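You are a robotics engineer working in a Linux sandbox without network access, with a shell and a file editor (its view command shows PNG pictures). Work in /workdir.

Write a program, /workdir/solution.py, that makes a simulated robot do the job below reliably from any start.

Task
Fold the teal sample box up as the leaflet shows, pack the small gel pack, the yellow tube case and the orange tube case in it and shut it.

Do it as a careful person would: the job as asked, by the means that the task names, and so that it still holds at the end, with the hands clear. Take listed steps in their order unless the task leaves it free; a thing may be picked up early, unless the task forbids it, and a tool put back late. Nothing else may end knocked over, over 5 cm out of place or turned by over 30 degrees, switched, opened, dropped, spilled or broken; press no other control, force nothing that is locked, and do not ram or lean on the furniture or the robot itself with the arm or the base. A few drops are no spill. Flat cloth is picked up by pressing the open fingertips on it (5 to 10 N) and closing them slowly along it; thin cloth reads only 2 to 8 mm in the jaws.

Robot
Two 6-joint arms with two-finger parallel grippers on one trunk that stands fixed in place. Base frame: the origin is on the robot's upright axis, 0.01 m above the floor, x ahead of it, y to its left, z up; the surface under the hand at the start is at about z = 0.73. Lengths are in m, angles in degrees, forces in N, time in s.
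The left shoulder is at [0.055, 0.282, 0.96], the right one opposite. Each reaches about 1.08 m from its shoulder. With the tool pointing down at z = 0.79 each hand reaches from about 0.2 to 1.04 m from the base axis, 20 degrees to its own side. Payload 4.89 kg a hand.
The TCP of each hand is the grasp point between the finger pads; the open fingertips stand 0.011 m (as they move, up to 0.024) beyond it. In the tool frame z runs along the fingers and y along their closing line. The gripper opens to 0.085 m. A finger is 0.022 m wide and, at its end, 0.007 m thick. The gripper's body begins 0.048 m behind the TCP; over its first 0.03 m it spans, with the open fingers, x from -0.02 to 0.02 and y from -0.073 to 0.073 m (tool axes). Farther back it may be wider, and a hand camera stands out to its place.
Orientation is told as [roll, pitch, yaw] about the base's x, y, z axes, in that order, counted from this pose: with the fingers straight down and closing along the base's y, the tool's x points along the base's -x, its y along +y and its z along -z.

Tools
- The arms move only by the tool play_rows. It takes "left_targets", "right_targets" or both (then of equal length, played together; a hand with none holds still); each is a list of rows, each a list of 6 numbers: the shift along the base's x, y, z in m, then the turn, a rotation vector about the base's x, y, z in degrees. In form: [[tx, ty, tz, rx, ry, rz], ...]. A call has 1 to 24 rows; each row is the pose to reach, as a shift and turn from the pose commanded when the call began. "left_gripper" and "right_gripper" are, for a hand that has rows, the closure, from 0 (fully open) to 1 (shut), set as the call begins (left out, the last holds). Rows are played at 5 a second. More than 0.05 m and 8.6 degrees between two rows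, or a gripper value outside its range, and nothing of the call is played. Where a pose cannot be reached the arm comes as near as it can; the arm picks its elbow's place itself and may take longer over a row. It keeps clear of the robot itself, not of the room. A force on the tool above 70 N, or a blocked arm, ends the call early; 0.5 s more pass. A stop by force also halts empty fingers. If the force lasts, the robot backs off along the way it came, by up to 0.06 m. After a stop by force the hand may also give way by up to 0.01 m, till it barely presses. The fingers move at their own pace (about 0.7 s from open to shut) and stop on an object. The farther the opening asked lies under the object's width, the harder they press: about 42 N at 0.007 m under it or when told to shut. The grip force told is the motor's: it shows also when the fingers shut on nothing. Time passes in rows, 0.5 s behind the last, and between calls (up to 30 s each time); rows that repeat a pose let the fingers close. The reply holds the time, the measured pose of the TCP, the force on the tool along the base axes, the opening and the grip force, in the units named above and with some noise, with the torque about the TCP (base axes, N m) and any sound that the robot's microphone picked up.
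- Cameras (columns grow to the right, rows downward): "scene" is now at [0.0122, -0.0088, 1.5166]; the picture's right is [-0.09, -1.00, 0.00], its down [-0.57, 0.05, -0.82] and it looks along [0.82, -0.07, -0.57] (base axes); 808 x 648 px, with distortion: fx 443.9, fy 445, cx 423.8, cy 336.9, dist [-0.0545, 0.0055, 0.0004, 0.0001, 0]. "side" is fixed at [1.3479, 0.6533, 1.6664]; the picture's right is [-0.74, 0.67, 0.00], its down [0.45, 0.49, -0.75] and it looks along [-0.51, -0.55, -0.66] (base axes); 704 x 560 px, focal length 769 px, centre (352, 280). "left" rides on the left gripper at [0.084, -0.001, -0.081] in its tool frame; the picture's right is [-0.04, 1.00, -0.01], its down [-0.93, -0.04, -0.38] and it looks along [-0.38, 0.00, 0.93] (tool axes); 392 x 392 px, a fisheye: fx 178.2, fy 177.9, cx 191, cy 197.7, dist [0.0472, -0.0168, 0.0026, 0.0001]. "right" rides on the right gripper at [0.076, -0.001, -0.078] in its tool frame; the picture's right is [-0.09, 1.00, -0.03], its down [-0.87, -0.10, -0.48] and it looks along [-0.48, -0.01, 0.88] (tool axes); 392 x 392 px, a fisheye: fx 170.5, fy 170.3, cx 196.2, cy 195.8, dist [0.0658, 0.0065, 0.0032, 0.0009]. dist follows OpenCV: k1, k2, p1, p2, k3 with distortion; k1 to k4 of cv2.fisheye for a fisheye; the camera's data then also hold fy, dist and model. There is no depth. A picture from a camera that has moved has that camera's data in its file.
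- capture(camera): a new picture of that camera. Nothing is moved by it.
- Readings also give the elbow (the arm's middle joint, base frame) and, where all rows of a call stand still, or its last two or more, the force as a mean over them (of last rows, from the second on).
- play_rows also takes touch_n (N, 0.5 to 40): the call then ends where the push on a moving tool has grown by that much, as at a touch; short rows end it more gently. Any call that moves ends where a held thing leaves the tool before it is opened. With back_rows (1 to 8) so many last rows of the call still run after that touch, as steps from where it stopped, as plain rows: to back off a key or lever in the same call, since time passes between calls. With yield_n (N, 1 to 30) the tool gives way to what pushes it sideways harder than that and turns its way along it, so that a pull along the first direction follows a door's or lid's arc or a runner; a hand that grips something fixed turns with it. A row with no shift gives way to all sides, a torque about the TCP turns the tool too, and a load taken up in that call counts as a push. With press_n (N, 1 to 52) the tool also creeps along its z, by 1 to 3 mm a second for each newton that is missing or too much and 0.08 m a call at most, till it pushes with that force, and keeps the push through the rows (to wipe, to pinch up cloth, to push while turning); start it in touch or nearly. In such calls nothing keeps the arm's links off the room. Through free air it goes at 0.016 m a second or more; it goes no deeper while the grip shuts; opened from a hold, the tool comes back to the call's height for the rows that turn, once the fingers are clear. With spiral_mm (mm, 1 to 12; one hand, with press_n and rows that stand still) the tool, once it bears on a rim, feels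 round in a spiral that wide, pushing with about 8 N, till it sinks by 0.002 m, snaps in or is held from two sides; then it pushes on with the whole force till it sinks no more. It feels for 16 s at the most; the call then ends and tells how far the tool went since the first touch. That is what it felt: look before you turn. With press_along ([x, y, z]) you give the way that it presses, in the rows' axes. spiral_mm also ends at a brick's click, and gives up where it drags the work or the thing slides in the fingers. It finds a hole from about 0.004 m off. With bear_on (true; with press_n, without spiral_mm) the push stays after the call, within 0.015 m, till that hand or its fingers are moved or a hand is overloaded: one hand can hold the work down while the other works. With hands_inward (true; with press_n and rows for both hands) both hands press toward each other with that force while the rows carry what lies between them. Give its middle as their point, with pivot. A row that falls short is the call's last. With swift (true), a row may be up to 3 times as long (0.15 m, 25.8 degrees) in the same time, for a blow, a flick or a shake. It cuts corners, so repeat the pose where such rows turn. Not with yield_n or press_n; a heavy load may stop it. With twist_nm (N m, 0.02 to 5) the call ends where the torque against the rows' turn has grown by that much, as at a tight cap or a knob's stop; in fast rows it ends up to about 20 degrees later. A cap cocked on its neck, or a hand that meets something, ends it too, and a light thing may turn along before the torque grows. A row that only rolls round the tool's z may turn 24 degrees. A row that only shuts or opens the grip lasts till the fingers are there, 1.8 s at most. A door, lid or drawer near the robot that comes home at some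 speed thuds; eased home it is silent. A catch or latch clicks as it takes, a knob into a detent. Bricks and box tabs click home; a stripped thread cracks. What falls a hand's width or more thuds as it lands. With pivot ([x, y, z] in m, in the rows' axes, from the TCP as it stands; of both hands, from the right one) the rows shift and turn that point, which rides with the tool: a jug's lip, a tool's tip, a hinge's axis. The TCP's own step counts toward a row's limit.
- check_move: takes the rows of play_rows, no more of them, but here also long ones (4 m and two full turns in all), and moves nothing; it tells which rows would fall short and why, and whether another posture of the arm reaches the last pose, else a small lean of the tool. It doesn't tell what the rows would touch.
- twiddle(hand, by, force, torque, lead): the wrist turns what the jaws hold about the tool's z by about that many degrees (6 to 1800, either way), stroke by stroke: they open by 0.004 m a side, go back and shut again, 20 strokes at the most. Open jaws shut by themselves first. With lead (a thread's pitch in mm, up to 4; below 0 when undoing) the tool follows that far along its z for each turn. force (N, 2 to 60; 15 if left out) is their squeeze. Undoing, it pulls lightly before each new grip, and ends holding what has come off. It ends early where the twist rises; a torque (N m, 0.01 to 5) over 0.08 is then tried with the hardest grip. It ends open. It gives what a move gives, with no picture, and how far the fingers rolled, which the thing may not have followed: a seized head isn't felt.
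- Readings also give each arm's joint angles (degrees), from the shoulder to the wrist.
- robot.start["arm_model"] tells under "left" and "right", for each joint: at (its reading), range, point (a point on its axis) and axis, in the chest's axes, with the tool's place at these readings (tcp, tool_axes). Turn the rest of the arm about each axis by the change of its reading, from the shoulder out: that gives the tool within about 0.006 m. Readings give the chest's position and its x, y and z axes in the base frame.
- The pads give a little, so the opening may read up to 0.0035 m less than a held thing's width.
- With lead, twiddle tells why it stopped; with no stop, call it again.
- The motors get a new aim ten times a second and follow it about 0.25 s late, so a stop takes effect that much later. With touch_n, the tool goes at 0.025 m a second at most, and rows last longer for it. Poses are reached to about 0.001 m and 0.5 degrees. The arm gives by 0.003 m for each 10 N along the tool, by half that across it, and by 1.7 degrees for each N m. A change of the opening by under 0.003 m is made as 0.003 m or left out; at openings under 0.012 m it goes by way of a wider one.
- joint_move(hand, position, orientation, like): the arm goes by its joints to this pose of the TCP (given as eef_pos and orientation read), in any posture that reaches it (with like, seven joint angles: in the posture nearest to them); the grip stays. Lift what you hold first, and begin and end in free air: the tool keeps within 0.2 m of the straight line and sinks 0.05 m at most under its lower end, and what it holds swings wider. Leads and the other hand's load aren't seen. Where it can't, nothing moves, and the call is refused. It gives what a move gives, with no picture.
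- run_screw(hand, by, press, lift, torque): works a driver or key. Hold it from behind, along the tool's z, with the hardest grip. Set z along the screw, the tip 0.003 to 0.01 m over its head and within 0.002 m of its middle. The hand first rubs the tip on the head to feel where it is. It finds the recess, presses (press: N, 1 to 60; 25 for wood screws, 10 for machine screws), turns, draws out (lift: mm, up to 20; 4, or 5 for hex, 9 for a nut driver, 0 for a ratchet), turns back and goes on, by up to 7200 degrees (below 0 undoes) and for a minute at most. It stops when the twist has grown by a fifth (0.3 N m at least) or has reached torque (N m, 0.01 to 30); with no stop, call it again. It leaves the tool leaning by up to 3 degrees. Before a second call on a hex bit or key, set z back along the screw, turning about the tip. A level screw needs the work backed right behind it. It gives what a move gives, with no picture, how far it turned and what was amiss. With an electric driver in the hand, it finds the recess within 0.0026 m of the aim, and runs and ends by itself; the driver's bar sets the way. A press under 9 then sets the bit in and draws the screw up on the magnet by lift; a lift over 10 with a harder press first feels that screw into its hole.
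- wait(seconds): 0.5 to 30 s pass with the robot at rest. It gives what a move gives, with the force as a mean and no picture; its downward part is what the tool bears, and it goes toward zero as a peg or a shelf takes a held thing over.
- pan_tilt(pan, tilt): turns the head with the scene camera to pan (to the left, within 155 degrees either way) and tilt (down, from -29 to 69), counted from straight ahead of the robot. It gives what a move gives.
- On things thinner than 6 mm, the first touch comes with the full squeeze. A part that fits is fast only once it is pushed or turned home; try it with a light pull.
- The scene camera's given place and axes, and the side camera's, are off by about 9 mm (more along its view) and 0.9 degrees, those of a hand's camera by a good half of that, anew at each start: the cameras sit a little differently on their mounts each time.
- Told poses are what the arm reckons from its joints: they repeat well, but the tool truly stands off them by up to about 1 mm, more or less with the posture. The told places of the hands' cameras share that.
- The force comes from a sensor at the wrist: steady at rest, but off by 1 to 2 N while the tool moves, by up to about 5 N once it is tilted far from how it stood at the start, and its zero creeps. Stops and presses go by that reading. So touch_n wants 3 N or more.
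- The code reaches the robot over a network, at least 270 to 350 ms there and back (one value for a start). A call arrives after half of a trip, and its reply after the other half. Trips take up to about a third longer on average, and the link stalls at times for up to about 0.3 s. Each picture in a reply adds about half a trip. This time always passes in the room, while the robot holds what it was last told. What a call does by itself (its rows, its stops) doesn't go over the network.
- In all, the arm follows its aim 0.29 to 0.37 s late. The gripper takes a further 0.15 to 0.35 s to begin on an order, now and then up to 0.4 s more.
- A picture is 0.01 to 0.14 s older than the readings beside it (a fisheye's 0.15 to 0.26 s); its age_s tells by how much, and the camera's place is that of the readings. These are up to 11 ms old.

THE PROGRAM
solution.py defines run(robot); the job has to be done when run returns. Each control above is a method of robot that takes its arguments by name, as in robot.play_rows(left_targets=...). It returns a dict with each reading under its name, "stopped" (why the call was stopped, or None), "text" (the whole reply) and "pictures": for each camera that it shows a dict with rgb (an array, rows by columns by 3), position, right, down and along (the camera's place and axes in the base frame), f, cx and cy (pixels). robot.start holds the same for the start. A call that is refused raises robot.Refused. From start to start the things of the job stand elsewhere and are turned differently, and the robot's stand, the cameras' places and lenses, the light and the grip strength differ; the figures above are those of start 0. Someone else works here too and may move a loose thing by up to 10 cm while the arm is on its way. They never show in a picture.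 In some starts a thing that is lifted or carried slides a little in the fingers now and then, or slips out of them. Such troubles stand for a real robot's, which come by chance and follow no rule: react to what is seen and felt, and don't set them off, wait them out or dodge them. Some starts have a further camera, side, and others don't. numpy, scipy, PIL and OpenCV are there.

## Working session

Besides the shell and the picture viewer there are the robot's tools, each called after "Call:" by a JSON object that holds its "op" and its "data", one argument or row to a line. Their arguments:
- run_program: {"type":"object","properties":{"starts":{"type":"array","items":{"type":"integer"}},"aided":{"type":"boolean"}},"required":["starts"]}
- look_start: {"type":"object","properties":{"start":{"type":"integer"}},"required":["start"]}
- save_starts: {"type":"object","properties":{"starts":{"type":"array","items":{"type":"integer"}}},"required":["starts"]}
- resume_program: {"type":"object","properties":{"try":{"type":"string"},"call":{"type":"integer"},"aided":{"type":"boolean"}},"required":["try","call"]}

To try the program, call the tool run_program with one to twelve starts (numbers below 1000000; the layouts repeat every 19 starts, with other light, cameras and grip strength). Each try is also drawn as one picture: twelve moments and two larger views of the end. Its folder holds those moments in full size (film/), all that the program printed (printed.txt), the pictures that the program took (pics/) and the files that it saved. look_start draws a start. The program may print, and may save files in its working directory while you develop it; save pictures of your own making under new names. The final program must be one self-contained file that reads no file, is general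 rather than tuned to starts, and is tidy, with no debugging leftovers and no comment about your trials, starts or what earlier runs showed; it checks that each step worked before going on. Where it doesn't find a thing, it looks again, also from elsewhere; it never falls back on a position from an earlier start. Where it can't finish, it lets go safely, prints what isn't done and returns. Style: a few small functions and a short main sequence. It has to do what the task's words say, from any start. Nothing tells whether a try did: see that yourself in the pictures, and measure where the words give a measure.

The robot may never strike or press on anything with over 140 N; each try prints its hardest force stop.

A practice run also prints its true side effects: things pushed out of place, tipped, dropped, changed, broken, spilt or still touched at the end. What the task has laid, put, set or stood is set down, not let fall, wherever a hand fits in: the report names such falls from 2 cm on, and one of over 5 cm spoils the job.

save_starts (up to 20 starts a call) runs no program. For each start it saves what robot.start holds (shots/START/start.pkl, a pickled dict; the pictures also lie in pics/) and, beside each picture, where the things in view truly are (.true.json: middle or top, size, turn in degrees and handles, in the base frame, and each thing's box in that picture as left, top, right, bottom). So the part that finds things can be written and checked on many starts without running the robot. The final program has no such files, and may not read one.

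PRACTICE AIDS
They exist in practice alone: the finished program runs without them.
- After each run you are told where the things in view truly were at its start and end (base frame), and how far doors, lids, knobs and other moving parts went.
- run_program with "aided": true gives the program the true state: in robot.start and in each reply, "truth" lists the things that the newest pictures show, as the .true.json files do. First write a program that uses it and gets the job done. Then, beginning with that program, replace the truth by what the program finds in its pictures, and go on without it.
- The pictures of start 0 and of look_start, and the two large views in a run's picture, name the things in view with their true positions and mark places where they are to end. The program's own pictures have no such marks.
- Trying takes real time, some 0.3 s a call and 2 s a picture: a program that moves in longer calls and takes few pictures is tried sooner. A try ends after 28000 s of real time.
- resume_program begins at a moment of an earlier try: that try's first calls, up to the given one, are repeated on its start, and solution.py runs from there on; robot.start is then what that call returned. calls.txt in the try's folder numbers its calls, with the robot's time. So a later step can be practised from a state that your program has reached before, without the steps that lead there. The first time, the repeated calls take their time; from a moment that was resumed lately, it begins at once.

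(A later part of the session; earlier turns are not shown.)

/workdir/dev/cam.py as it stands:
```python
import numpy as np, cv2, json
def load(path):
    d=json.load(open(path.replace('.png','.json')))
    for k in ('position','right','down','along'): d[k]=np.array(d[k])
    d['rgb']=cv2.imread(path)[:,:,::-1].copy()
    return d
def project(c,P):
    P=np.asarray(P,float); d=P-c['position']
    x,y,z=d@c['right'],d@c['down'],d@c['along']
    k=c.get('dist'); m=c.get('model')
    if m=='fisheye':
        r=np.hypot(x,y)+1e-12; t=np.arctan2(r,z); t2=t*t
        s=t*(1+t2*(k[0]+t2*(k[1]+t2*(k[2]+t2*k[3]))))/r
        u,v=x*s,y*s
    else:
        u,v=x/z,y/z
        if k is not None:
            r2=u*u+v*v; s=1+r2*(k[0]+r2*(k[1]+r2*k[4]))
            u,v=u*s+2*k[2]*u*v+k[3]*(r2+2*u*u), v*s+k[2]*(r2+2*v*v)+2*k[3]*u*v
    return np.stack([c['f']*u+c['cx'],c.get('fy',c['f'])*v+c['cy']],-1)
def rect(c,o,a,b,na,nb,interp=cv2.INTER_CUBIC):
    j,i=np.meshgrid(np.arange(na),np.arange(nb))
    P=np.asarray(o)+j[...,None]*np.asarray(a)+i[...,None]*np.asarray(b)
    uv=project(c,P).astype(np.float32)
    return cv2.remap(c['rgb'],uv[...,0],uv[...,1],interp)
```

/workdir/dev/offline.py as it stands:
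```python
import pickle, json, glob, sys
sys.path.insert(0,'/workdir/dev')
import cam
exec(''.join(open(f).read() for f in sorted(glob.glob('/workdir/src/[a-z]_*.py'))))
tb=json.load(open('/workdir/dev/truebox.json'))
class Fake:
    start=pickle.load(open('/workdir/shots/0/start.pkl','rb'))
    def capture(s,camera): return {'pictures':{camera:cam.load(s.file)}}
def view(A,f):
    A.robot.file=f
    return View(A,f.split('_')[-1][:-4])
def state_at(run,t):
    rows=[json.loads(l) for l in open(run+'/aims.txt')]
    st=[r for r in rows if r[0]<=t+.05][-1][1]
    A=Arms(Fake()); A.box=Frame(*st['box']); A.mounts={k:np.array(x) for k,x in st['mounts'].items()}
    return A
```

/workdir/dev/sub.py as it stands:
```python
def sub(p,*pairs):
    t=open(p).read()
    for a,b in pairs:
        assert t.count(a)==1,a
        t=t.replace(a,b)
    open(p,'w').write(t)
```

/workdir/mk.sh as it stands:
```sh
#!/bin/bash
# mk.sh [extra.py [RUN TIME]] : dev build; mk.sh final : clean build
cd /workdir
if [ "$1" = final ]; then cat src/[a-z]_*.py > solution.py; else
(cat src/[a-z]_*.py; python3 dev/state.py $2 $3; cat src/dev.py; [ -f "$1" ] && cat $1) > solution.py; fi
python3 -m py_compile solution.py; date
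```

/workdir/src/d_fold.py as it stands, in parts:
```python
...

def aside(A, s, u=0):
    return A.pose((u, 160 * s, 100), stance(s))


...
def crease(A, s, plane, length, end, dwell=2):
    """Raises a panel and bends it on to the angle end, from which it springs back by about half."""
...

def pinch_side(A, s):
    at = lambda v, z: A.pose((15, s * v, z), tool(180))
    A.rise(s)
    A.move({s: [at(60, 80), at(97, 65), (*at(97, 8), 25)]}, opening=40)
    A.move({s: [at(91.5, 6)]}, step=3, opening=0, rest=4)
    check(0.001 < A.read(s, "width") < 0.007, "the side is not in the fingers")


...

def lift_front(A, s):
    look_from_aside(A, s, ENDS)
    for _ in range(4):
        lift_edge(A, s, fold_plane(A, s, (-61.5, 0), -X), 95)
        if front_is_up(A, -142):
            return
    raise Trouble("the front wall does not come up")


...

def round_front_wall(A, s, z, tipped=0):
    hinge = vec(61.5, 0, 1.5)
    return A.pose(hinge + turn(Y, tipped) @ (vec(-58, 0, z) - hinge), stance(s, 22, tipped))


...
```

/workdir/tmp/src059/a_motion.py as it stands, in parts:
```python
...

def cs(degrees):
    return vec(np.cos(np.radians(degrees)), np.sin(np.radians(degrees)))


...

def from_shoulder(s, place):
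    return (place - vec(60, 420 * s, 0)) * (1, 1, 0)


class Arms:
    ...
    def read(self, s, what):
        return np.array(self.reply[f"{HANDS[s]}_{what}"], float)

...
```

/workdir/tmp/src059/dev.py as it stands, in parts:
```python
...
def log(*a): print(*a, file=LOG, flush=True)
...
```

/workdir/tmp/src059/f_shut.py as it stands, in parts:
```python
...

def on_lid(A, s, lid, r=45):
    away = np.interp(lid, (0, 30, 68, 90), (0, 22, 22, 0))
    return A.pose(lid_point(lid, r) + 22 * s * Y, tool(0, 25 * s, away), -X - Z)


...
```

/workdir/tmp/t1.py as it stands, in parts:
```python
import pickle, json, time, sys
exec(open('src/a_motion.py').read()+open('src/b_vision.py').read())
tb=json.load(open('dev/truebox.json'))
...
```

```bash
cd /workdir && for d in runs/058_start70 runs/058_start73 runs/059_start86; do echo $d; python3 - $d <<'E'
import sys
L=open(sys.argv[1]+'/log.txt').read().splitlines()
ends=[i for i,l in enumerate(L) if 'pack_one/grip' in l]
first=max(i for i,l in enumerate(L) if 'put_tray' in l)
segs=[L[a:b+4] for a,b in zip([first]+ends,ends)]
names=[[l.split()[2] for l in s if l.startswith('      spot')][-1] for s in segs]
for k in range(len(segs)-1):
    if names[k]==names[k+1]:
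        for l in segs[k][3:]+segs[k+1][3:9]: print(l[:190])
E
done
```

```text
runs/058_start70
478.0 park L(-199 218 213) F(0.1 0.4 0.4) R(-74 -572 212) F(-0.5 0.0 -0.2) box(-1 0 2) y0 t0 
      spot scene yel (84 -245) y2 84x41.8 ERR (2.6 -0.4 10.6) y-3.5 (37 79 21)
482.5 follow R(84 -245 95) F(-0.4 -0.5 -0.3) w85.0 g0  
      spot right yel (83 -245) y-1 80x40.2 ERR (1.6 0.1 10.6) y-0.5 (37 79 21)
484.5 grasp R(83 -245 55) F(-0.6 -0.1 -0.2) w50.3 g0  
487.5 grasp R(84 -245 6) F(-0.3 0.2 -0.1) w50.3 g0  
489.9 grasp/grip R(84 -245 6) F(-0.3 0.4 0.0) w35.1 g0  
491.7 grasp/grip R(84 -245 6) F(-0.2 0.3 -0.1) w32.4 g0  
493.4 grasp/grip R(84 -245 6) F(-0.4 0.2 0.0) w28.5 g0  
495.2 grasp/grip R(84 -245 6) F(-0.3 0.2 0.3) w25.4 g0  
497.3 grasp/grip R(84 -245 6) F(-0.4 0.3 0.1) w21.1 g0  
499.0 grasp/grip R(84 -245 6) F(-0.1 0.3 0.1) w17.2 g0  
500.8 grasp/grip R(84 -245 6) F(-0.4 0.2 0.3) w14.4 g0  
503.2 release/grip R(84 -245 6) F(-0.4 0.4 0.1) w44.5 g0  
504.9 release/rise R(83 -245 96) F(-0.5 0.3 -0.6) w44.5 g0  
507.3 pack_one/grip R(83 -245 95) F(-0.3 0.2 -0.4) w85.0 g0  
      fit True 26+32/58 25+16/41 16+16/32 moved (-0.3 -0.1 -0.1) ERR (-0.1 0.1 -0.1 -0.1)
512.6 park L(-200 217 212) F(0.3 0.5 0.0) R(-73 -572 212) F(-0.3 0.6 -0.4) box(0 0 2) y0 t0 
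      spot scene yel (32 -287) y-1 86x41.9 ERR (1.8 -1.2 10.6) y-0.3 (37 79 21)
      spot scene yel (32 -287) y-1 86x41.9 ERR (1.8 -1.2 10.6) y-0.3 (37 79 21)
517.2 follow R(32 -286 95) F(-0.8 -0.1 -0.3) w85.0 g0  
      spot right yel (32 -285) y0 81x40.4 ERR (2.2 0.4 10.6) y-1.3 (37 79 21)
519.3 grasp R(32 -286 55) F(-0.5 0.5 0.0) w50.3 g0  
522.3 grasp R(33 -285 5) F(-0.2 0.2 0.3) w50.3 g0  
524.4 grasp/grip R(33 -285 5) F(-0.3 0.2 0.4) w36.3 g4  
runs/058_start73
501.9 park L(-2 249 214) F(-0.1 -0.4 0.4) R(-356 -468 213) F(0.2 0.0 0.4) box(1 0 1) y0 t0 
      spot scene yel (40 -274) y72 69x36.0 ERR (1.6 -2.0 11.1) y2.4 (33 70 21)
506.2 follow R(40 -274 94) F(0.4 -0.4 0.0) w85.1 g0  
      spot right yel (43 -273) y74 71x33.8 ERR (0.2 0.7 11.1) y1.3 (33 70 21)
508.9 grasp R(43 -273 55) F(0.1 -0.0 0.6) w43.5 g0  
511.8 grasp R(43 -273 4) F(-0.0 -0.3 0.6) w43.5 g0  
514.0 grasp/grip R(43 -273 4) F(-0.3 -0.4 0.6) w28.5 g0  
515.7 grasp/grip R(43 -273 4) F(-0.4 -0.5 0.7) w25.6 g0  
517.5 grasp/grip R(43 -273 4) F(-0.3 -0.4 0.9) w21.8 g0  
519.2 grasp/grip R(43 -273 4) F(-0.3 -0.4 0.8) w18.2 g0  
521.0 grasp/grip R(43 -273 4) F(-0.3 -0.3 0.7) w14.4 g0  
523.1 release/grip R(43 -273 4) F(-0.3 -0.3 0.5) w37.8 g0  
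525.0 release/rise R(43 -273 94) F(-0.2 0.1 -0.1) w37.8 g0  
527.4 pack_one/grip R(43 -273 94) F(0.0 0.1 0.0) w85.1 g0  
      fit True 26+21/58 0+13/13 0+8/12 moved (-0.2 -0.5 -0.1) ERR (-1.5 -0.6 0.4 -0.2)
532.4 park L(-2 249 214) F(-0.2 0.1 0.3) R(-354 -468 213) F(0.5 0.2 0.3) box(1 1 1) y0 t0 
      spot scene yel (-17 -227) y77 70x33.9 ERR (1.5 -1.5 11.1) y-0.2 (33 70 21)
      spot scene yel (-17 -227) y77 70x33.9 ERR (1.5 -1.5 11.1) y-0.2 (33 70 21)
536.4 follow R(-17 -227 94) F(-0.1 -0.0 0.4) w85.1 g0  
      spot right yel (-15 -226) y76 71x33.8 ERR (-0.1 0.7 11.1) y1.0 (33 70 21)
539.1 grasp R(-14 -226 54) F(-0.3 -0.2 0.4) w44.2 g0  
542.0 grasp R(-14 -226 4) F(-0.4 -0.5 0.8) w44.2 g0  
544.6 grasp/grip R(-14 -225 4) F(-0.4 -0.4 0.6) w32.3 g19  
runs/059_start86
530.0 park L(-127 377 216) F(-0.1 -0.1 0.4) R(-193 -419 215) F(-0.5 0.0 0.0) box(0 0 2) y0 t0 
      spot scene ora (109 -270) y4 89x42.7 ERR (-1.7 -1.1 10.6) y1.3 (38 81 21)
534.1 follow R(109 -270 95) F(-0.4 0.0 0.2) w85.1 g0  
      spot right ora (109 -272) y4 82x41.1 ERR (-1.1 0.4 10.6) y1.0 (38 81 21)
536.1 grasp R(108 -272 55) F(-0.4 0.2 0.2) w51.3 g0  
539.0 grasp R(108 -272 4) F(-0.2 0.2 0.7) w51.3 g0  
541.1 grasp/grip R(108 -272 4) F(-0.3 0.2 0.4) w36.3 g0  
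542.9 grasp/grip R(108 -272 4) F(-0.2 -0.1 0.7) w32.3 g0  
544.5 grasp/grip R(108 -272 4) F(-0.3 -0.2 0.5) w29.3 g0  
546.2 grasp/grip R(108 -272 4) F(-0.2 0.0 0.4) w25.3 g0  
547.9 grasp/grip R(108 -272 4) F(-0.4 -0.2 0.5) w22.4 g0  
549.6 grasp/grip R(108 -272 4) F(-0.4 0.0 0.4) w18.5 g0  
551.3 grasp/grip R(108 -272 4) F(-0.3 0.2 0.3) w15.2 g0  
553.4 release/grip R(108 -272 4) F(-0.1 0.2 0.5) w45.1 g0  
555.3 release/rise R(108 -271 95) F(-0.6 -0.1 0.4) w45.1 g0  
557.6 pack_one/grip R(108 -271 95) F(-0.5 0.3 0.2) w85.1 g0  
      fit True 26+27/58 0+16/17 0+16/16 moved (0.6 -0.2 0.0) ERR (0.5 -0.4 -0.1 0.1)
562.3 park L(-128 377 215) F(0.2 0.3 -0.2) R(-194 -419 215) F(-0.1 0.1 0.2) box(0 1 2) y0 t0 
      spot scene ora (158 -335) y2 89x42.3 ERR (-1.2 -1.2 10.6) y0.4 (38 81 21)
      spot scene ora (158 -335) y2 89x42.3 ERR (-1.2 -1.2 10.6) y0.4 (38 81 21)
566.4 follow R(157 -335 95) F(-0.3 0.0 0.3) w85.1 g0  
      spot right ora (157 -337) y2 83x41.1 ERR (-0.5 0.9 10.6) y0.7 (38 81 21)
568.5 grasp R(157 -337 55) F(-0.6 0.0 0.1) w51.3 g0  
571.4 grasp R(156 -337 5) F(-0.6 0.1 0.7) w51.3 g0  
573.5 grasp/grip R(156 -337 4) F(-0.5 0.1 0.1) w37.6 g2  
```

```bash
cd /workdir && ./mk.sh final && wc -l solution.py && awk 'length>120{print FILENAME": "FNR": "length}' solution.py; grep -n -i -E "truth|open\(|debug|todo|trial|start [0-9]|run [0-9]|print" solution.py; grep -n "#" solution.py; python3 - <<'E'
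import ast,collections,re
src=open('solution.py').read(); t=ast.parse(src)
words=collections.Counter(re.findall(r'[A-Za-z_]\w*',src))
for n in ast.walk(t):
    if isinstance(n,(ast.FunctionDef,ast.ClassDef)) and words[n.name]<2: print('unused def',n.name)
    if isinstance(n,ast.alias) and words[(n.asname or n.name)]<2: print('unused import',n.name)
    if isinstance(n,ast.FunctionDef):
        st={x.id for x in ast.walk(n) if isinstance(x,ast.Name) and isinstance(x.ctx,ast.Store)}|{a.arg for a in n.args.args}
        ld={x.id for x in ast.walk(n) if isinstance(x,ast.Name) and isinstance(x.ctx,ast.Load)}
        if st-ld-{'_'}: print('unused local',n.name,st-ld-{'_'})
print([n.name for n in t.body if isinstance(n,ast.FunctionDef) and not ast.get_docstring(n)])
E
python3 - <<'E'
exec(open('/workdir/dev/offline.py').read())
from PIL import Image
runs=sorted(glob.glob('runs/059_*'))[1:]+sorted(glob.glob('runs/058_*'))
im=Image.new('RGB',(5*330,4*290))
for i,r in enumerate(runs):
    a=np.array(Image.open(r+'/pics/010_scene.png').convert('RGB'))
    im.paste(Image.fromarray(a[105:295,270:510]).resize((330,290),Image.LANCZOS),(330*(i%5),290*(i//5)))
im.save('tmp/o.png')
E
```

```text
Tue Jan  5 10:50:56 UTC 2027
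820 solution.py
806:        print(f"Stopped in {step.__name__}: {trouble}.")
820:        print(f"Not done: {', '.join(name for _, name in to_do)}.")
16:FINGER_END = np.array([11, 7.5, 24])  # a corner of the shut fingers' end, from the TCP
58:# ---------------------------------------------------------------- moving
80:        self.box = self.home = Frame((700, 0, 735), 0)  # the middle of the work area, till the box is found
162:# ---------------------------------------------------------------- seeing
164:# Colours are told by g, the logarithm of green over red, by b, that of blue over green, and by the green's strength.
170:TOP = 19  # about how high these things are
171:BLUR = 0.8  # how far a colour seems to reach beyond its thing
343:# ---------------------------------------------------------------- folding
566:    s = 1 if home.yaw > np.degrees(np.arctan2(home.origin[1], home.origin[0])) else -1  # its wrist can turn right round
580:# ---------------------------------------------------------------- packing
718:# ---------------------------------------------------------------- shutting
786:# ---------------------------------------------------------------- the job
unused local teal {'light'}
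['check', 'vec', 'cs', 'turn', 'from_shoulder', 'teal', 'aside', 'look_from_aside', 'pinch_side', 'lift_front', 'round_front_wall', 'take_tray', 'fold_box', 'holding', 'release', 'corners', 'on_lid', 'in_front', 'shut_box', 'lift_hands', 'run']Traceback (most recent call last):
  File "<stdin>", line 6, in <module>
    fp = builtins.open(filename, "rb")
FileNotFoundError: [Errno 2] No such file or directory: 'runs/059_start76/pics/010_scene.png'
```

View /workdir/tmp/o.png

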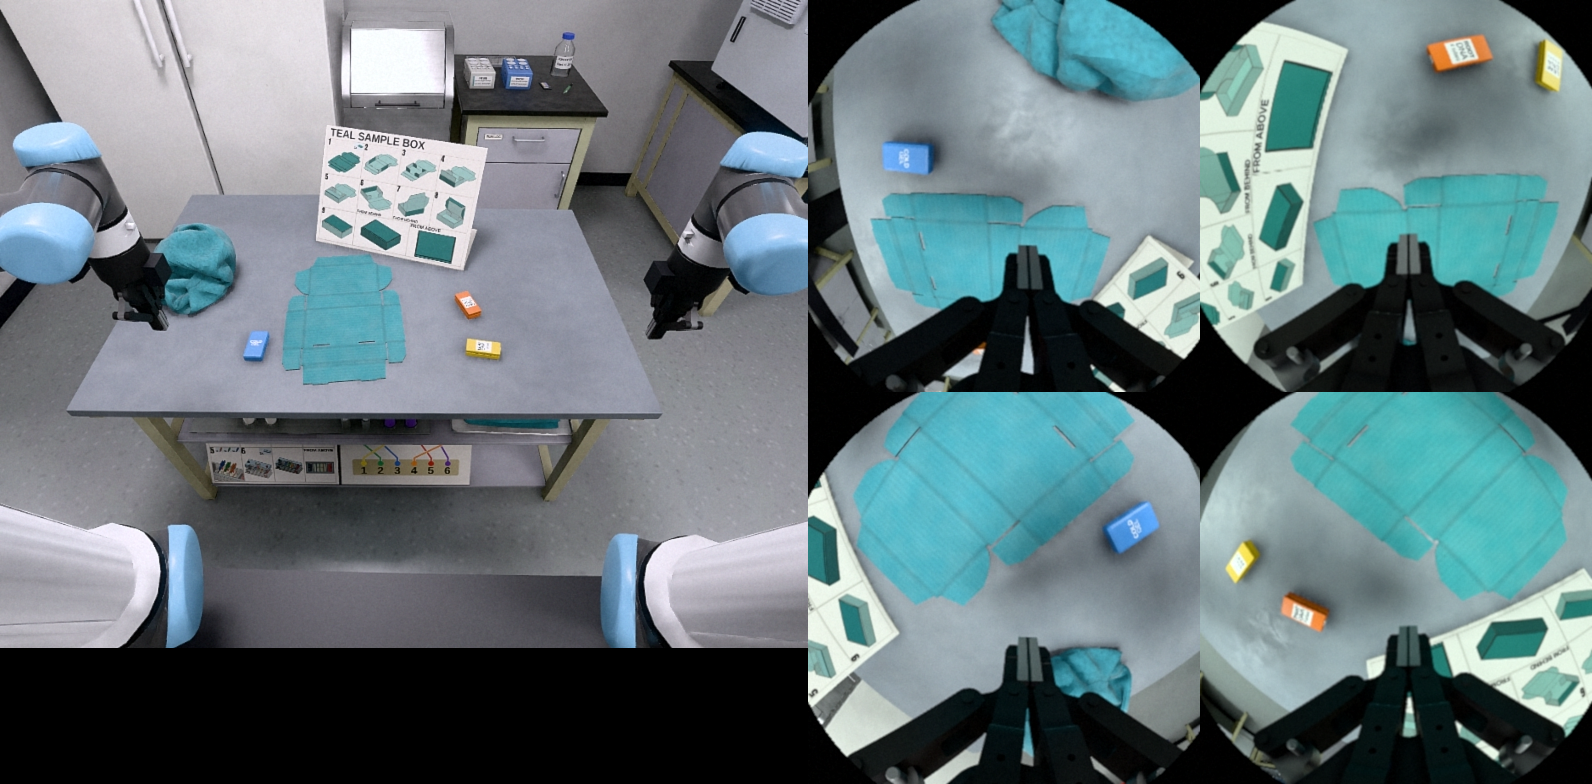

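```bash
cd /workdir && python3 - <<'E'
import glob, numpy as np
from PIL import Image
runs=sorted(glob.glob('runs/059_*'))[1:]+sorted(glob.glob('runs/058_*'))
im=Image.new('RGB',(5*380,4*290))
for i,r in enumerate(runs):
    a=np.array(Image.open(sorted(glob.glob(r+'/pics/*_scene.png'))[1]).convert('RGB'))
    im.paste(Image.fromarray(a[100:300,290:552]).resize((380,290),Image.LANCZOS),(380*(i%5),290*(i//5)))
im.save('tmp/leaflets.png')
E
```

```text
(no output)
```

View /workdir/tmp/leaflets.png

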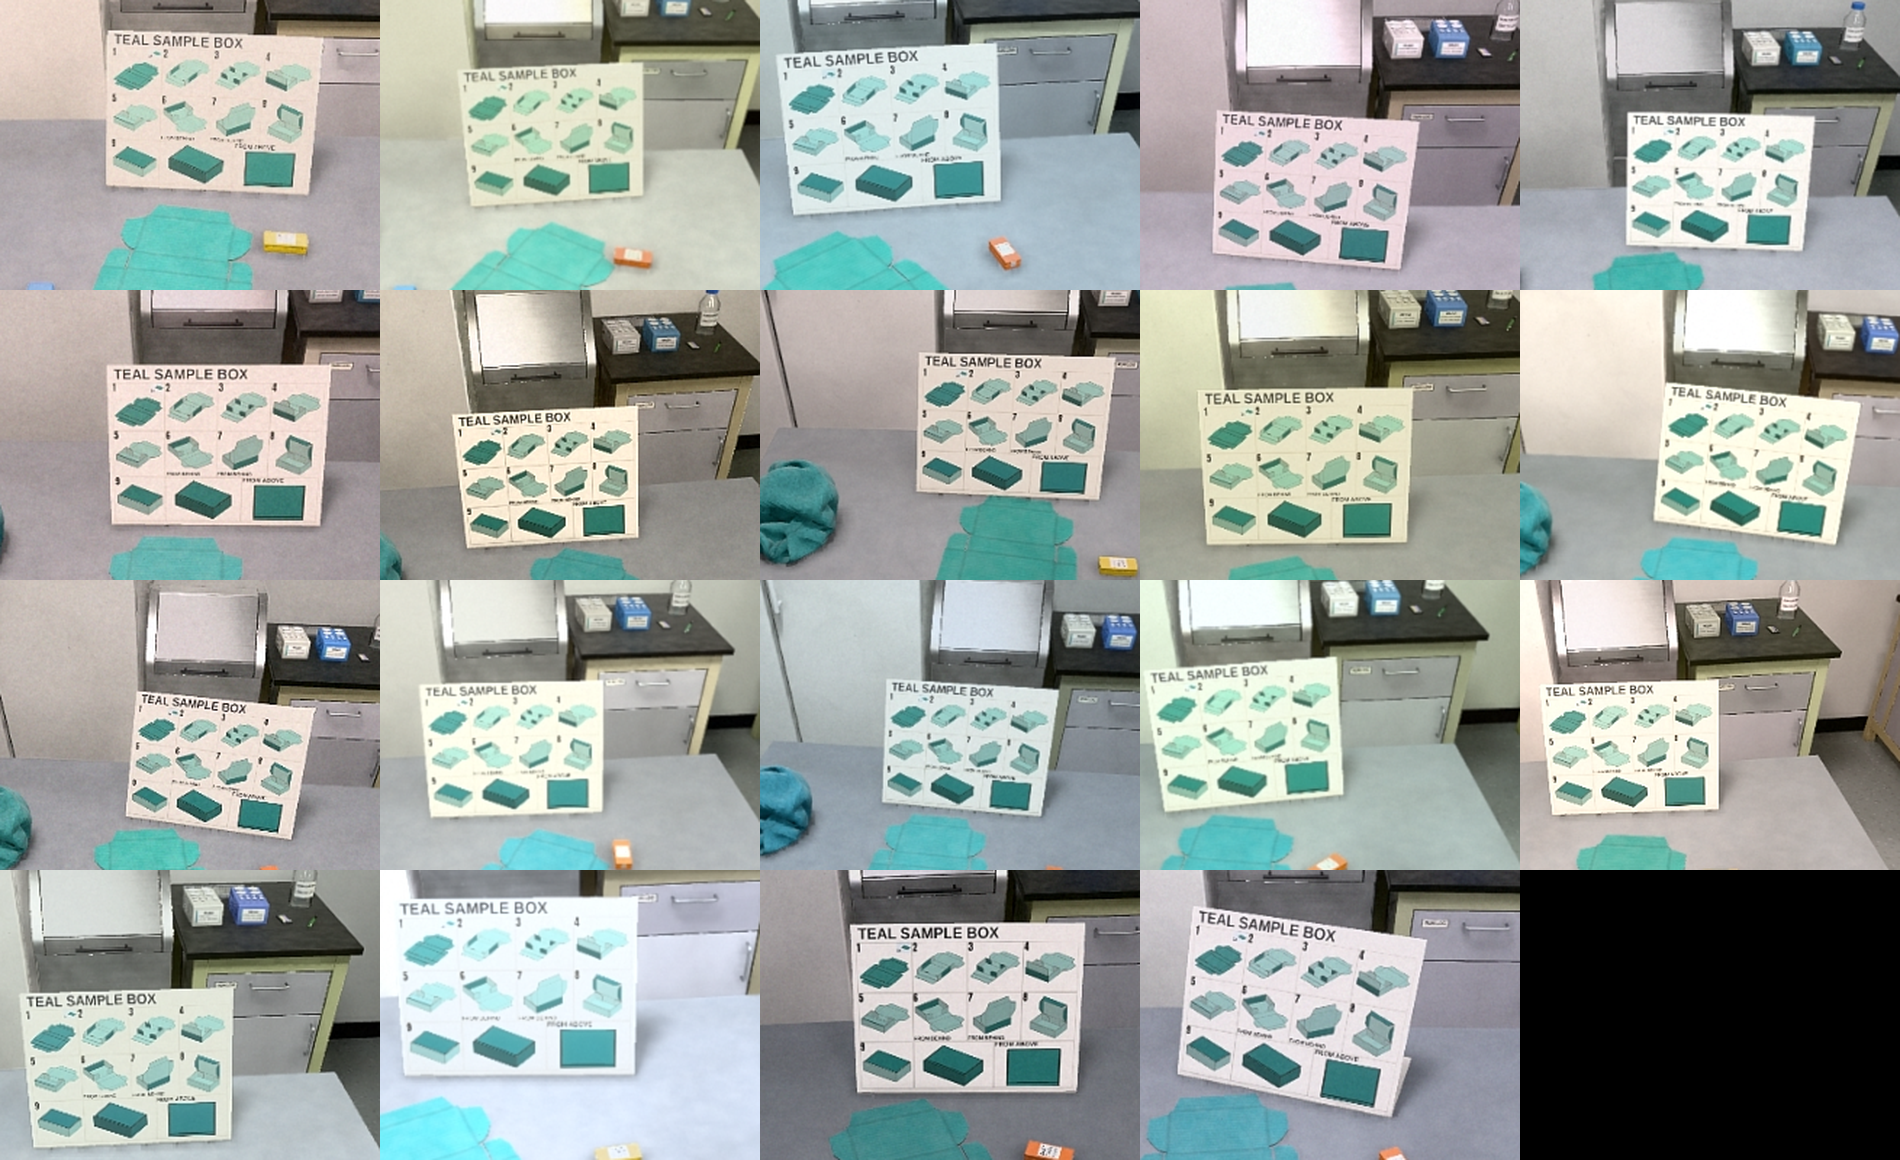

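```bash
cd /workdir && python3 - <<'E'
import sys; sys.path.insert(0,'dev')
from sub import sub
def doc(head,text): return (head+"\n", head+'\n    """'+text+'"""\n')
sub('src/a_motion.py',doc("def cs(degrees):","Cosine and sine."),doc("def from_shoulder(s, place):","The level way to a place from the axis about which the arm swings."))
sub('src/d_fold.py',doc("def aside(A, s, u=0):","The pose in which a hand waits, above and beside the box."),
 doc("def pinch_side(A, s):","Takes a side between the fingers, which stands it upright and holds the box."),
 doc("def lift_front(A, s):","Bends the front wall up far enough for the fingers to get under it."),
 doc("def round_front_wall(A, s, z, tipped=0):","The pose with a finger on each face of the finished front wall, the tray tipped up by an angle."))
sub('src/f_shut.py',doc("def on_lid(A, s, lid, r=45):","The pose that touches the lid at this angle, r from its crease."))
E
./mk.sh final; awk 'length>120' solution.py; md5sum solution.py; cp solution.py tmp/final_a.py
```

```text
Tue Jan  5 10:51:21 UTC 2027
7b2450fa48b84936ab1e1e769f196470  solution.py
```

Call:
{"op": "run_program", "data": {
  "starts": [100,101,102,103,104,105,106,107,108,109],
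  "aided": false
}}

```text
start 100: the program ran to its end; ended at 624 s after 303 calls; force stops 0; side effects: none; picture: runs/060_start100/film.png
truly, at the start (base frame, m): teal sample box middle [0.642, 0.025, 0.74], turned -93.0 degrees; small gel pack middle [0.627, 0.225, 0.747]; teal sample box inside top [0.644, 0.024, 0.741], turned -93.0 degrees; yellow tube case middle [0.591, -0.243, 0.749], turned -70.0 degrees; orange tube case middle [0.701, -0.211, 0.749], turned 46.0 degrees; teal sample box left front ear middle [0.562, 0.143, 0.74], turned to -0.0 degrees (shut 90.0, open 0.0); teal sample box left side middle [0.648, 0.139, 0.74], turned to 0.0 degrees (shut 90.0, open 0.0); teal sample box wall top middle [0.532, 0.03, 0.74], turned to -0.0 degrees (shut 90.0, open 0.0); teal sample box inner wall middle [0.507, 0.031, 0.74], turned to 0.0 degrees (shut 90.0, open 0.0); teal sample box front wall middle [0.558, 0.029, 0.74], turned to -0.0 degrees (shut 90.0, open 0.0); teal sample box left back ear middle [0.732, 0.134, 0.74], turned to 0.0 degrees (shut 90.0, open 0.0); teal sample box back wall middle [0.727, 0.02, 0.74], turned to -0.0 degrees (shut 90.0, open 0.0); teal sample box right front ear middle [0.55, -0.085, 0.74], turned to -0.0 degrees (shut 90.0, open 0.0); teal sample box right side middle [0.637, -0.089, 0.74], turned to 0.0 degrees (shut 90.0, open 0.0); teal sample box left lid wing middle [0.813, 0.12, 0.74], turned to 0.0 degrees (shut 90.0, open 0.0); teal sample box right back ear middle [0.72, -0.093, 0.74], turned to 0.0 degrees (shut 90.0, open 0.0)
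truly, at the end (base frame, m): teal sample box middle [0.575, 0.028, 0.74], turned -93.0 degrees; small gel pack middle [0.583, 0.081, 0.75]; teal sample box inside top [0.577, 0.028, 0.741], turned -93.0 degrees; yellow tube case middle [0.576, -0.03, 0.752], turned -94.0 degrees; orange tube case middle [0.579, 0.023, 0.752], turned 86.0 degrees; teal sample box left side middle [0.581, 0.12, 0.763], turned to 90.2 degrees (shut 90.0, open 0.0); teal sample box left lid wing middle [0.585, 0.113, 0.768], turned to 97.4 degrees (shut 90.0, open 0.0); teal sample box left front ear middle [0.521, 0.095, 0.762], turned to 89.6 degrees (shut 90.0, open 0.0); teal sample box left back ear middle [0.638, 0.091, 0.762], turned to 89.4 degrees (shut 90.0, open 0.0); teal sample box right side middle [0.57, -0.063, 0.763], turned to 89.9 degrees (shut 90.0, open 0.0); teal sample box right lid wing middle [0.575, -0.057, 0.768], turned to 96.9 degrees (shut 90.0, open 0.0); teal sample box wall top middle [0.517, 0.032, 0.785], turned to 83.6 degrees (shut 90.0, open 0.0); teal sample box front wall middle [0.514, 0.032, 0.763], turned to 89.4 degrees (shut 90.0, open 0.0); teal sample box lid flap middle [0.525, 0.032, 0.766], turned to 86.2 degrees (shut 90.0, open 0.0); teal sample box inner wall middle [0.521, 0.032, 0.764], turned to 95.4 degrees (shut 90.0, open 0.0); teal sample box right front ear middle [0.513, -0.031, 0.763], turned to 89.6 degrees (shut 90.0, open 0.0)
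truly, parts that move: teal sample box left front ear turns from 90 (shut) to 0 (open) degrees: -0 at the start, -43.1 to 126.8 on the way, 89.6 at the end; teal sample box left side turns from 90 (shut) to 0 (open) degrees: 0 at the start, 0 to 150.2 on the way, 90.2 at the end; teal sample box wall top turns from 90 (shut) to 0 (open) degrees: -0 at the start, -0 to 98.5 on the way, 83.6 at the end; teal sample box inner wall turns from 90 (shut) to 0 (open) degrees: 0 at the start, -1.5 to 109.2 on the way, 95.4 at the end; teal sample box front wall turns from 90 (shut) to 0 (open) degrees: -0 at the start, -0 to 90.6 on the way, 89.4 at the end; teal sample box left back ear turns from 90 (shut) to 0 (open) degrees: 0 at the start, -43.1 to 167.8 on the way, 89.4 at the end; teal sample box back wall turns from 90 (shut) to 0 (open) degrees: -0 at the start, -0.4 to 90.6 on the way, 87.3 at the end; teal sample box right front ear turns from 90 (shut) to 0 (open) degrees: -0 at the start, -43.3 to 126.8 on the way, 89.6 at the end

start 101: the program ran to its end; ended at 663 s after 329 calls; force stops 0; side effects: none; picture: runs/060_start101/film.png
truly, at the start (base frame, m): teal sample box middle [0.667, -0.001, 0.738], turned -108.0 degrees; small gel pack middle [0.591, 0.182, 0.745]; teal sample box inside top [0.669, -0.001, 0.739], turned -108.0 degrees; yellow tube case middle [0.734, -0.244, 0.746], turned 29.0 degrees; orange tube case middle [0.604, -0.233, 0.746], turned -72.0 degrees; teal sample box left front ear middle [0.619, 0.134, 0.738], turned to -0.0 degrees (shut 90.0, open 0.0); teal sample box inner wall middle [0.538, 0.04, 0.738], turned to 0.0 degrees (shut 90.0, open 0.0); teal sample box left side middle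 [0.702, 0.108, 0.738], turned to 0.0 degrees (shut 90.0, open 0.0); teal sample box wall top middle [0.562, 0.032, 0.738], turned to -0.0 degrees (shut 90.0, open 0.0); teal sample box front wall middle [0.587, 0.025, 0.738], turned to -0.0 degrees (shut 90.0, open 0.0); teal sample box right back ear middle [0.712, -0.135, 0.738], turned to 0.0 degrees (shut 90.0, open 0.0); teal sample box right lid wing middle [0.794, -0.15, 0.738], turned to 0.0 degrees (shut 90.0, open 0.0); teal sample box right side middle [0.633, -0.11, 0.738], turned to 0.0 degrees (shut 90.0, open 0.0); teal sample box left back ear middle [0.781, 0.082, 0.738], turned to 0.0 degrees (shut 90.0, open 0.0); teal lab t-shirt middle [0.788, 0.459, 0.782], its own corners (two of the hem, then the upper outer ends) [[0.818, 0.561, 0.738], [0.804, 0.528, 0.738], [0.737, 0.551, 0.767], [0.751, 0.551, 0.74]], the middle of its top edge [0.773, 0.398, 0.815], 12% lying open; teal sample box right front ear middle [0.55, -0.083, 0.738], turned to -0.0 degrees (shut 90.0, open 0.0)
truly, at the end (base frame, m): teal sample box middle [0.602, 0.019, 0.738], turned -108.0 degrees; small gel pack middle [0.624, 0.068, 0.748]; teal sample box inside top [0.603, 0.018, 0.739], turned -108.0 degrees; yellow tube case middle [0.588, -0.036, 0.749], turned 71.0 degrees; orange tube case middle [0.606, 0.016, 0.749], turned -109.0 degrees; teal lab t-shirt middle [0.788, 0.459, 0.782], its own corners (two of the hem, then the upper outer ends) [[0.818, 0.561, 0.738], [0.804, 0.528, 0.738], [0.737, 0.551, 0.767], [0.751, 0.551, 0.74]], the middle of its top edge [0.773, 0.398, 0.815], 12% lying open; teal sample box left front ear middle [0.566, 0.097, 0.76], turned to 89.6 degrees (shut 90.0, open 0.0); teal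 sample box left side middle [0.63, 0.105, 0.761], turned to 89.9 degrees (shut 90.0, open 0.0); teal sample box left lid wing middle [0.633, 0.098, 0.767], turned to 96.7 degrees (shut 90.0, open 0.0); teal sample box right side middle [0.573, -0.068, 0.761], turned to 89.7 degrees (shut 90.0, open 0.0); teal sample box right lid wing middle [0.579, -0.063, 0.767], turned to 96.7 degrees (shut 90.0, open 0.0); teal sample box wall top middle [0.546, 0.037, 0.783], turned to 85.1 degrees (shut 90.0, open 0.0); teal sample box front wall middle [0.543, 0.038, 0.761], turned to 89.4 degrees (shut 90.0, open 0.0); teal sample box lid flap middle [0.554, 0.034, 0.765], turned to 87.1 degrees (shut 90.0, open 0.0); teal sample box inner wall middle [0.55, 0.036, 0.761], turned to 93.9 degrees (shut 90.0, open 0.0); teal sample box right back ear middle [0.636, -0.063, 0.76], turned to 89.4 degrees (shut 90.0, open 0.0)
truly, parts that move: teal sample box left front ear turns from 90 (shut) to 0 (open) degrees: -0 at the start, -43.5 to 128 on the way, 89.6 at the end; teal sample box inner wall turns from 90 (shut) to 0 (open) degrees: 0 at the start, -0.3 to 109 on the way, 93.9 at the end; teal sample box left side turns from 90 (shut) to 0 (open) degrees: 0 at the start, 0 to 150.4 on the way, 89.9 at the end; teal sample box wall top turns from 90 (shut) to 0 (open) degrees: -0 at the start, -0 to 98.1 on the way, 85.1 at the end; teal sample box front wall turns from 90 (shut) to 0 (open) degrees: -0 at the start, -0 to 90.6 on the way, 89.4 at the end; teal sample box right back ear turns from 90 (shut) to 0 (open) degrees: 0 at the start, -37.9 to 165.5 on the way, 89.4 at the end; teal sample box right lid wing turns from 90 (shut) to 0 (open) degrees: 0 at the start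, 0 to 172 on the way, 96.7 at the end; teal sample box right side turns from 90 (shut) to 0 (open) degrees: 0 at the start, 0 to 148.9 on the way, 89.7 at the end

start 102: the program ran to its end; ended at 635 s after 310 calls; force stops 0; side effects: none; picture: runs/060_start102/film.png
truly, at the start (base frame, m): teal sample box middle [0.758, -0.122, 0.736], turned -102.0 degrees; small gel pack middle [0.683, 0.133, 0.743]; teal sample box inside top [0.76, -0.122, 0.737], turned -102.0 degrees; yellow tube case middle [0.776, -0.345, 0.744], turned 175.0 degrees; orange tube case middle [0.558, -0.349, 0.744], turned -172.0 degrees; teal sample box right front ear middle [0.65, -0.216, 0.736], turned to -0.0 degrees (shut 90.0, open 0.0); teal sample box left front ear middle [0.697, 0.007, 0.736], turned to -0.0 degrees (shut 90.0, open 0.0); teal sample box right side middle [0.735, -0.234, 0.736], turned to 0.0 degrees (shut 90.0, open 0.0); teal sample box inner wall middle [0.626, -0.094, 0.736], turned to 0.0 degrees (shut 90.0, open 0.0); teal sample box wall top middle [0.651, -0.099, 0.736], turned to -0.0 degrees (shut 90.0, open 0.0); teal sample box front wall middle [0.676, -0.105, 0.736], turned to -0.0 degrees (shut 90.0, open 0.0); teal sample box left side middle [0.782, -0.01, 0.736], turned to 0.0 degrees (shut 90.0, open 0.0); teal sample box right back ear middle [0.817, -0.251, 0.736], turned to 0.0 degrees (shut 90.0, open 0.0)
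truly, at the end (base frame, m): teal sample box middle [0.693, -0.104, 0.736], turned -103.0 degrees; small gel pack middle [0.712, -0.051, 0.747]; teal sample box inside top [0.695, -0.104, 0.737], turned -103.0 degrees; yellow tube case middle [0.685, -0.159, 0.747], turned 77.0 degrees; orange tube case middle [0.697, -0.107, 0.747], turned 77.0 degrees; teal sample box right side middle [0.673, -0.193, 0.759], turned to 89.9 degrees (shut 90.0, open 0.0); teal sample box right lid wing middle [0.679, -0.188, 0.765], turned to 96.4 degrees (shut 90.0, open 0.0); teal sample box right front ear middle [0.622, -0.152, 0.758], turned to 89.6 degrees (shut 90.0, open 0.0); teal sample box wall top middle [0.636, -0.09, 0.781], turned to 82.0 degrees (shut 90.0, open 0.0); teal sample box right back ear middle [0.736, -0.181, 0.758], turned to 89.4 degrees (shut 90.0, open 0.0); teal sample box lid flap middle [0.644, -0.092, 0.763], turned to 86.9 degrees (shut 90.0, open 0.0); teal sample box front wall middle [0.633, -0.09, 0.759], turned to 89.4 degrees (shut 90.0, open 0.0); teal sample box inner wall middle [0.64, -0.091, 0.76], turned to 97.0 degrees (shut 90.0, open 0.0); teal sample box lid middle [0.7, -0.105, 0.781], turned to 92.6 degrees (shut 90.0, open 0.0)
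truly, parts that move: teal sample box right front ear turns from 90 (shut) to 0 (open) degrees: -0 at the start, -43.4 to 126.3 on the way, 89.6 at the end; teal sample box left front ear turns from 90 (shut) to 0 (open) degrees: -0 at the start, -28.1 to 127.2 on the way, 89.6 at the end; teal sample box right side turns from 90 (shut) to 0 (open) degrees: 0 at the start, 0 to 150.3 on the way, 89.9 at the end; teal sample box inner wall turns from 90 (shut) to 0 (open) degrees: 0 at the start, -1.3 to 108.8 on the way, 97 at the end; teal sample box wall top turns from 90 (shut) to 0 (open) degrees: -0 at the start, -0 to 98.6 on the way, 82 at the end; teal sample box front wall turns from 90 (shut) to 0 (open) degrees: -0 at the start, -0 to 90.7 on the way, 89.4 at the end; teal sample box left side turns from 90 (shut) to 0 (open) degrees: 0 at the start, 0 to 146.7 on the way, 90.3 at the end; teal sample box right back ear turns from 90 (shut) to 0 (open) degrees: 0 at the start, -43.4 to 166.6 on the way, 89.4 at the end

start 103: the program ran to its end; ended at 83 s after 37 calls; force stops 0; side effects: none; picture: runs/060_start103/film.png
truly, at the start (base frame, m): teal sample box middle [0.621, 0.009, 0.747], turned -74.0 degrees; small gel pack middle [0.606, 0.213, 0.756]; teal sample box inside top [0.623, 0.01, 0.749], turned -74.0 degrees; yellow tube case middle [0.596, -0.227, 0.757], turned 145.0 degrees; orange tube case middle [0.748, -0.214, 0.757], turned -24.0 degrees; teal sample box left side middle [0.589, 0.119, 0.747], turned to 0.0 degrees (shut 90.0, open 0.0); teal sample box left front ear middle [0.506, 0.095, 0.747], turned to -0.0 degrees (shut 90.0, open 0.0); teal sample box left back ear middle [0.67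, 0.142, 0.747], turned to 0.0 degrees (shut 90.0, open 0.0); teal sample box right side middle [0.653, -0.1, 0.747], turned to 0.0 degrees (shut 90.0, open 0.0); teal sample box right front ear middle [0.569, -0.124, 0.747], turned to -0.0 degrees (shut 90.0, open 0.0); teal sample box front wall middle [0.54, -0.014, 0.747], turned to -0.0 degrees (shut 90.0, open 0.0); teal sample box wall top middle [0.515, -0.021, 0.747], turned to -0.0 degrees (shut 90.0, open 0.0); teal sample box right back ear middle [0.733, -0.077, 0.747], turned to 0.0 degrees (shut 90.0, open 0.0); teal sample box inner wall middle [0.491, -0.028, 0.747], turned to 0.0 degrees (shut 90.0, open 0.0); teal sample box back wall middle [0.702, 0.033, 0.747], turned to -0.0 degrees (shut 90.0, open 0.0); teal sample box left lid wing middle [0.752, 0.155, 0.747], turned to 0.0 degrees (shut 90.0, open 0.0)
truly, at the end (base frame, m): teal sample box middle [0.619, 0.013, 0.748], turned -74.0 degrees; small gel pack middle [0.606, 0.213, 0.756]; teal sample box inside top [0.62, 0.013, 0.749], turned -74.0 degrees; yellow tube case middle [0.596, -0.227, 0.757], turned 145.0 degrees; orange tube case middle [0.748, -0.214, 0.757], turned -24.0 degrees; teal sample box right front ear middle [0.567, -0.121, 0.748], turned to -0.0 degrees (shut 90.0, open 0.0); teal sample box left side middle [0.587, 0.123, 0.748], turned to 0.0 degrees (shut 90.0, open 0.0); teal sample box left front ear middle [0.503, 0.098, 0.748], turned to 0.0 degrees (shut 90.0, open 0.0); teal lab t-shirt middle [0.814, 0.458, 0.792], its own corners (two of the hem, then the upper outer ends) [[0.851, 0.557, 0.748], [0.835, 0.526, 0.747], [0.769, 0.553, 0.777], [0.783, 0.552, 0.75]], the middle of its top edge [0.795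, 0.399, 0.825], 12% lying open; teal sample box left back ear middle [0.667, 0.146, 0.748], turned to 0.0 degrees (shut 90.0, open 0.0); teal sample box right side middle [0.65, -0.097, 0.748], turned to 0.1 degrees (shut 90.0, open 0.0); teal sample box left lid wing middle [0.749, 0.159, 0.748], turned to 0.0 degrees (shut 90.0, open 0.0); teal sample box inner wall middle [0.488, -0.025, 0.748], turned to -0.0 degrees (shut 90.0, open 0.0)
truly, parts that move: teal sample box left side turns from 90 (shut) to 0 (open) degrees: 0 at the start, 0 to 0 on the way, 0 at the end; teal sample box left front ear turns from 90 (shut) to 0 (open) degrees: -0 at the start, -0 to -0 on the way, 0 at the end; teal sample box left back ear turns from 90 (shut) to 0 (open) degrees: 0 at the start, 0 to 0 on the way, 0 at the end; teal sample box right side turns from 90 (shut) to 0 (open) degrees: 0 at the start, 0 to 0.1 on the way, 0.1 at the end; teal sample box right front ear turns from 90 (shut) to 0 (open) degrees: -0 at the start, -0 to -0 on the way, -0 at the end; teal sample box front wall turns from 90 (shut) to 0 (open) degrees: -0 at the start, -0 to 0.1 on the way, 0.1 at the end; teal sample box wall top turns from 90 (shut) to 0 (open) degrees: -0 at the start, -0 to -0 on the way, -0 at the end; teal sample box right back ear turns from 90 (shut) to 0 (open) degrees: 0 at the start, 0 to 0 on the way, 0 at the end
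Stopped in fold_box: a panel has not been folded.
Not done: folding the box, packing it, shutting it.

start 104: the program ran to its end; ended at 631 s after 302 calls; force stops 0; side effects: none; picture: runs/060_start104/film.png
truly, at the start (base frame, m): teal sample box middle [0.724, -0.017, 0.751], turned -98.0 degrees; small gel pack middle [0.699, 0.193, 0.759]; teal sample box inside top [0.726, -0.018, 0.753], turned -98.0 degrees; yellow tube case middle [0.786, -0.283, 0.759], turned 149.0 degrees; orange tube case middle [0.671, -0.264, 0.759], turned -149.0 degrees; teal sample box left front ear middle [0.655, 0.108, 0.751], turned to -0.0 degrees (shut 90.0, open 0.0); teal sample box inner wall middle [0.59, 0.002, 0.751], turned to 0.0 degrees (shut 90.0, open 0.0); teal sample box wall top middle [0.615, -0.001, 0.751], turned to -0.0 degrees (shut 90.0, open 0.0); teal sample box front wall middle [0.641, -0.005, 0.751], turned to -0.0 degrees (shut 90.0, open 0.0); teal sample box left side middle [0.741, 0.096, 0.751], turned to 0.0 degrees (shut 90.0, open 0.0); teal sample box left back ear middle [0.823, 0.083, 0.751], turned to 0.0 degrees (shut 90.0, open 0.0); teal sample box right front ear middle [0.622, -0.118, 0.751], turned to -0.0 degrees (shut 90.0, open 0.0); teal sample box right side middle [0.708, -0.13, 0.751], turned to 0.0 degrees (shut 90.0, open 0.0); teal sample box back wall middle [0.807, -0.03, 0.751], turned to -0.0 degrees (shut 90.0, open 0.0); teal sample box right back ear middle [0.79, -0.142, 0.751], turned to 0.0 degrees (shut 90.0, open 0.0)
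truly, at the end (base frame, m): teal sample box middle [0.658, -0.006, 0.751], turned -99.0 degrees; small gel pack middle [0.672, 0.046, 0.762]; teal sample box inside top [0.66, -0.007, 0.753], turned -99.0 degrees; yellow tube case middle [0.655, -0.064, 0.762], turned 80.0 degrees; orange tube case middle [0.664, -0.012, 0.762], turned 80.0 degrees; teal sample box right side middle [0.644, -0.097, 0.774], turned to 89.8 degrees (shut 90.0, open 0.0); teal sample box right lid wing middle [0.649, -0.091, 0.78], turned to 97.0 degrees (shut 90.0, open 0.0); teal sample box right front ear middle [0.591, -0.059, 0.774], turned to 89.6 degrees (shut 90.0, open 0.0); teal sample box left front ear middle [0.611, 0.065, 0.774], turned to 89.6 degrees (shut 90.0, open 0.0); teal sample box left side middle [0.673, 0.084, 0.774], turned to 90.2 degrees (shut 90.0, open 0.0); teal sample box left lid wing middle [0.676, 0.077, 0.78], turned to 97.4 degrees (shut 90.0, open 0.0); teal sample box right back ear middle [0.706, -0.081, 0.774], turned to 89.4 degrees (shut 90.0, open 0.0)
truly, parts that move: teal sample box left front ear turns from 90 (shut) to 0 (open) degrees: -0 at the start, -33.9 to 127.4 on the way, 89.6 at the end; teal sample box inner wall turns from 90 (shut) to 0 (open) degrees: 0 at the start, -1.6 to 108.8 on the way, 92.1 at the end; teal sample box wall top turns from 90 (shut) to 0 (open) degrees: -0 at the start, -0 to 98.4 on the way, 87 at the end; teal sample box front wall turns from 90 (shut) to 0 (open) degrees: -0 at the start, -0 to 90.6 on the way, 89.3 at the end; teal sample box left side turns from 90 (shut) to 0 (open) degrees: 0 at the start, 0 to 148 on the way, 90.2 at the end; teal sample box left back ear turns from 90 (shut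) to 0 (open) degrees: 0 at the start, -33.8 to 167.4 on the way, 89.4 at the end; teal sample box right front ear turns from 90 (shut) to 0 (open) degrees: -0 at the start, -40.3 to 128 on the way, 89.6 at the end; teal sample box right side turns from 90 (shut) to 0 (open) degrees: 0 at the start, 0 to 149.5 on the way, 89.8 at the end

start 105: the program ran to its end; ended at 631 s after 319 calls; force stops 0; side effects: none; picture: runs/060_start105/film.png
truly, at the start (base frame, m): teal sample box middle [0.701, 0.041, 0.746], turned -85.0 degrees; small gel pack middle [0.664, 0.206, 0.754]; teal sample box inside top [0.703, 0.042, 0.747], turned -85.0 degrees; yellow tube case middle [0.536, -0.187, 0.755], turned 157.0 degrees; orange tube case middle [0.767, -0.227, 0.755], turned -80.0 degrees; teal sample box left front ear middle [0.605, 0.148, 0.746], turned to -0.0 degrees (shut 90.0, open 0.0); teal sample box left side middle [0.691, 0.155, 0.746], turned to 0.0 degrees (shut 90.0, open 0.0); teal sample box wall top middle [0.591, 0.032, 0.746], turned to -0.0 degrees (shut 90.0, open 0.0); teal sample box inner wall middle [0.566, 0.03, 0.746], turned to 0.0 degrees (shut 90.0, open 0.0); teal sample box front wall middle [0.617, 0.034, 0.746], turned to -0.0 degrees (shut 90.0, open 0.0); teal sample box left back ear middle [0.775, 0.162, 0.746], turned to 0.0 degrees (shut 90.0, open 0.0); teal sample box right front ear middle [0.624, -0.08, 0.746], turned to -0.0 degrees (shut 90.0, open 0.0); teal sample box right side middle [0.711, -0.072, 0.746], turned to 0.0 degrees (shut 90.0, open 0.0); teal sample box back wall middle [0.785, 0.048, 0.746], turned to -0.0 degrees (shut 90.0, open 0.0)
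truly, at the end (base frame, m): teal sample box middle [0.634, 0.036, 0.746], turned -85.0 degrees; small gel pack middle [0.634, 0.093, 0.758]; teal sample box inside top [0.635, 0.036, 0.747], turned -85.0 degrees; yellow tube case middle [0.643, -0.02, 0.758], turned 94.0 degrees; orange tube case middle [0.638, 0.036, 0.758], turned -86.0 degrees; teal sample box left side middle [0.626, 0.127, 0.769], turned to 89.9 degrees (shut 90.0, open 0.0); teal sample box left lid wing middle [0.631, 0.121, 0.775], turned to 96.7 degrees (shut 90.0, open 0.0); teal sample box left front ear middle [0.57, 0.094, 0.768], turned to 89.6 degrees (shut 90.0, open 0.0); teal sample box left back ear middle [0.686, 0.107, 0.768], turned to 89.4 degrees (shut 90.0, open 0.0); teal sample box wall top middle [0.575, 0.031, 0.791], turned to 87.2 degrees (shut 90.0, open 0.0); teal sample box lid flap middle [0.583, 0.032, 0.774], turned to 87.3 degrees (shut 90.0, open 0.0); teal sample box front wall middle [0.572, 0.031, 0.769], turned to 89.3 degrees (shut 90.0, open 0.0); teal sample box right side middle [0.641, -0.055, 0.769], turned to 90.5 degrees (shut 90.0, open 0.0); teal sample box inner wall middle [0.579, 0.031, 0.769], turned to 91.8 degrees (shut 90.0, open 0.0); teal sample box right front ear middle [0.581, -0.032, 0.768], turned to 89.6 degrees (shut 90.0, open 0.0); teal sample box right lid wing middle [0.645, -0.048, 0.775], turned to 96.9 degrees (shut 90.0, open 0.0)
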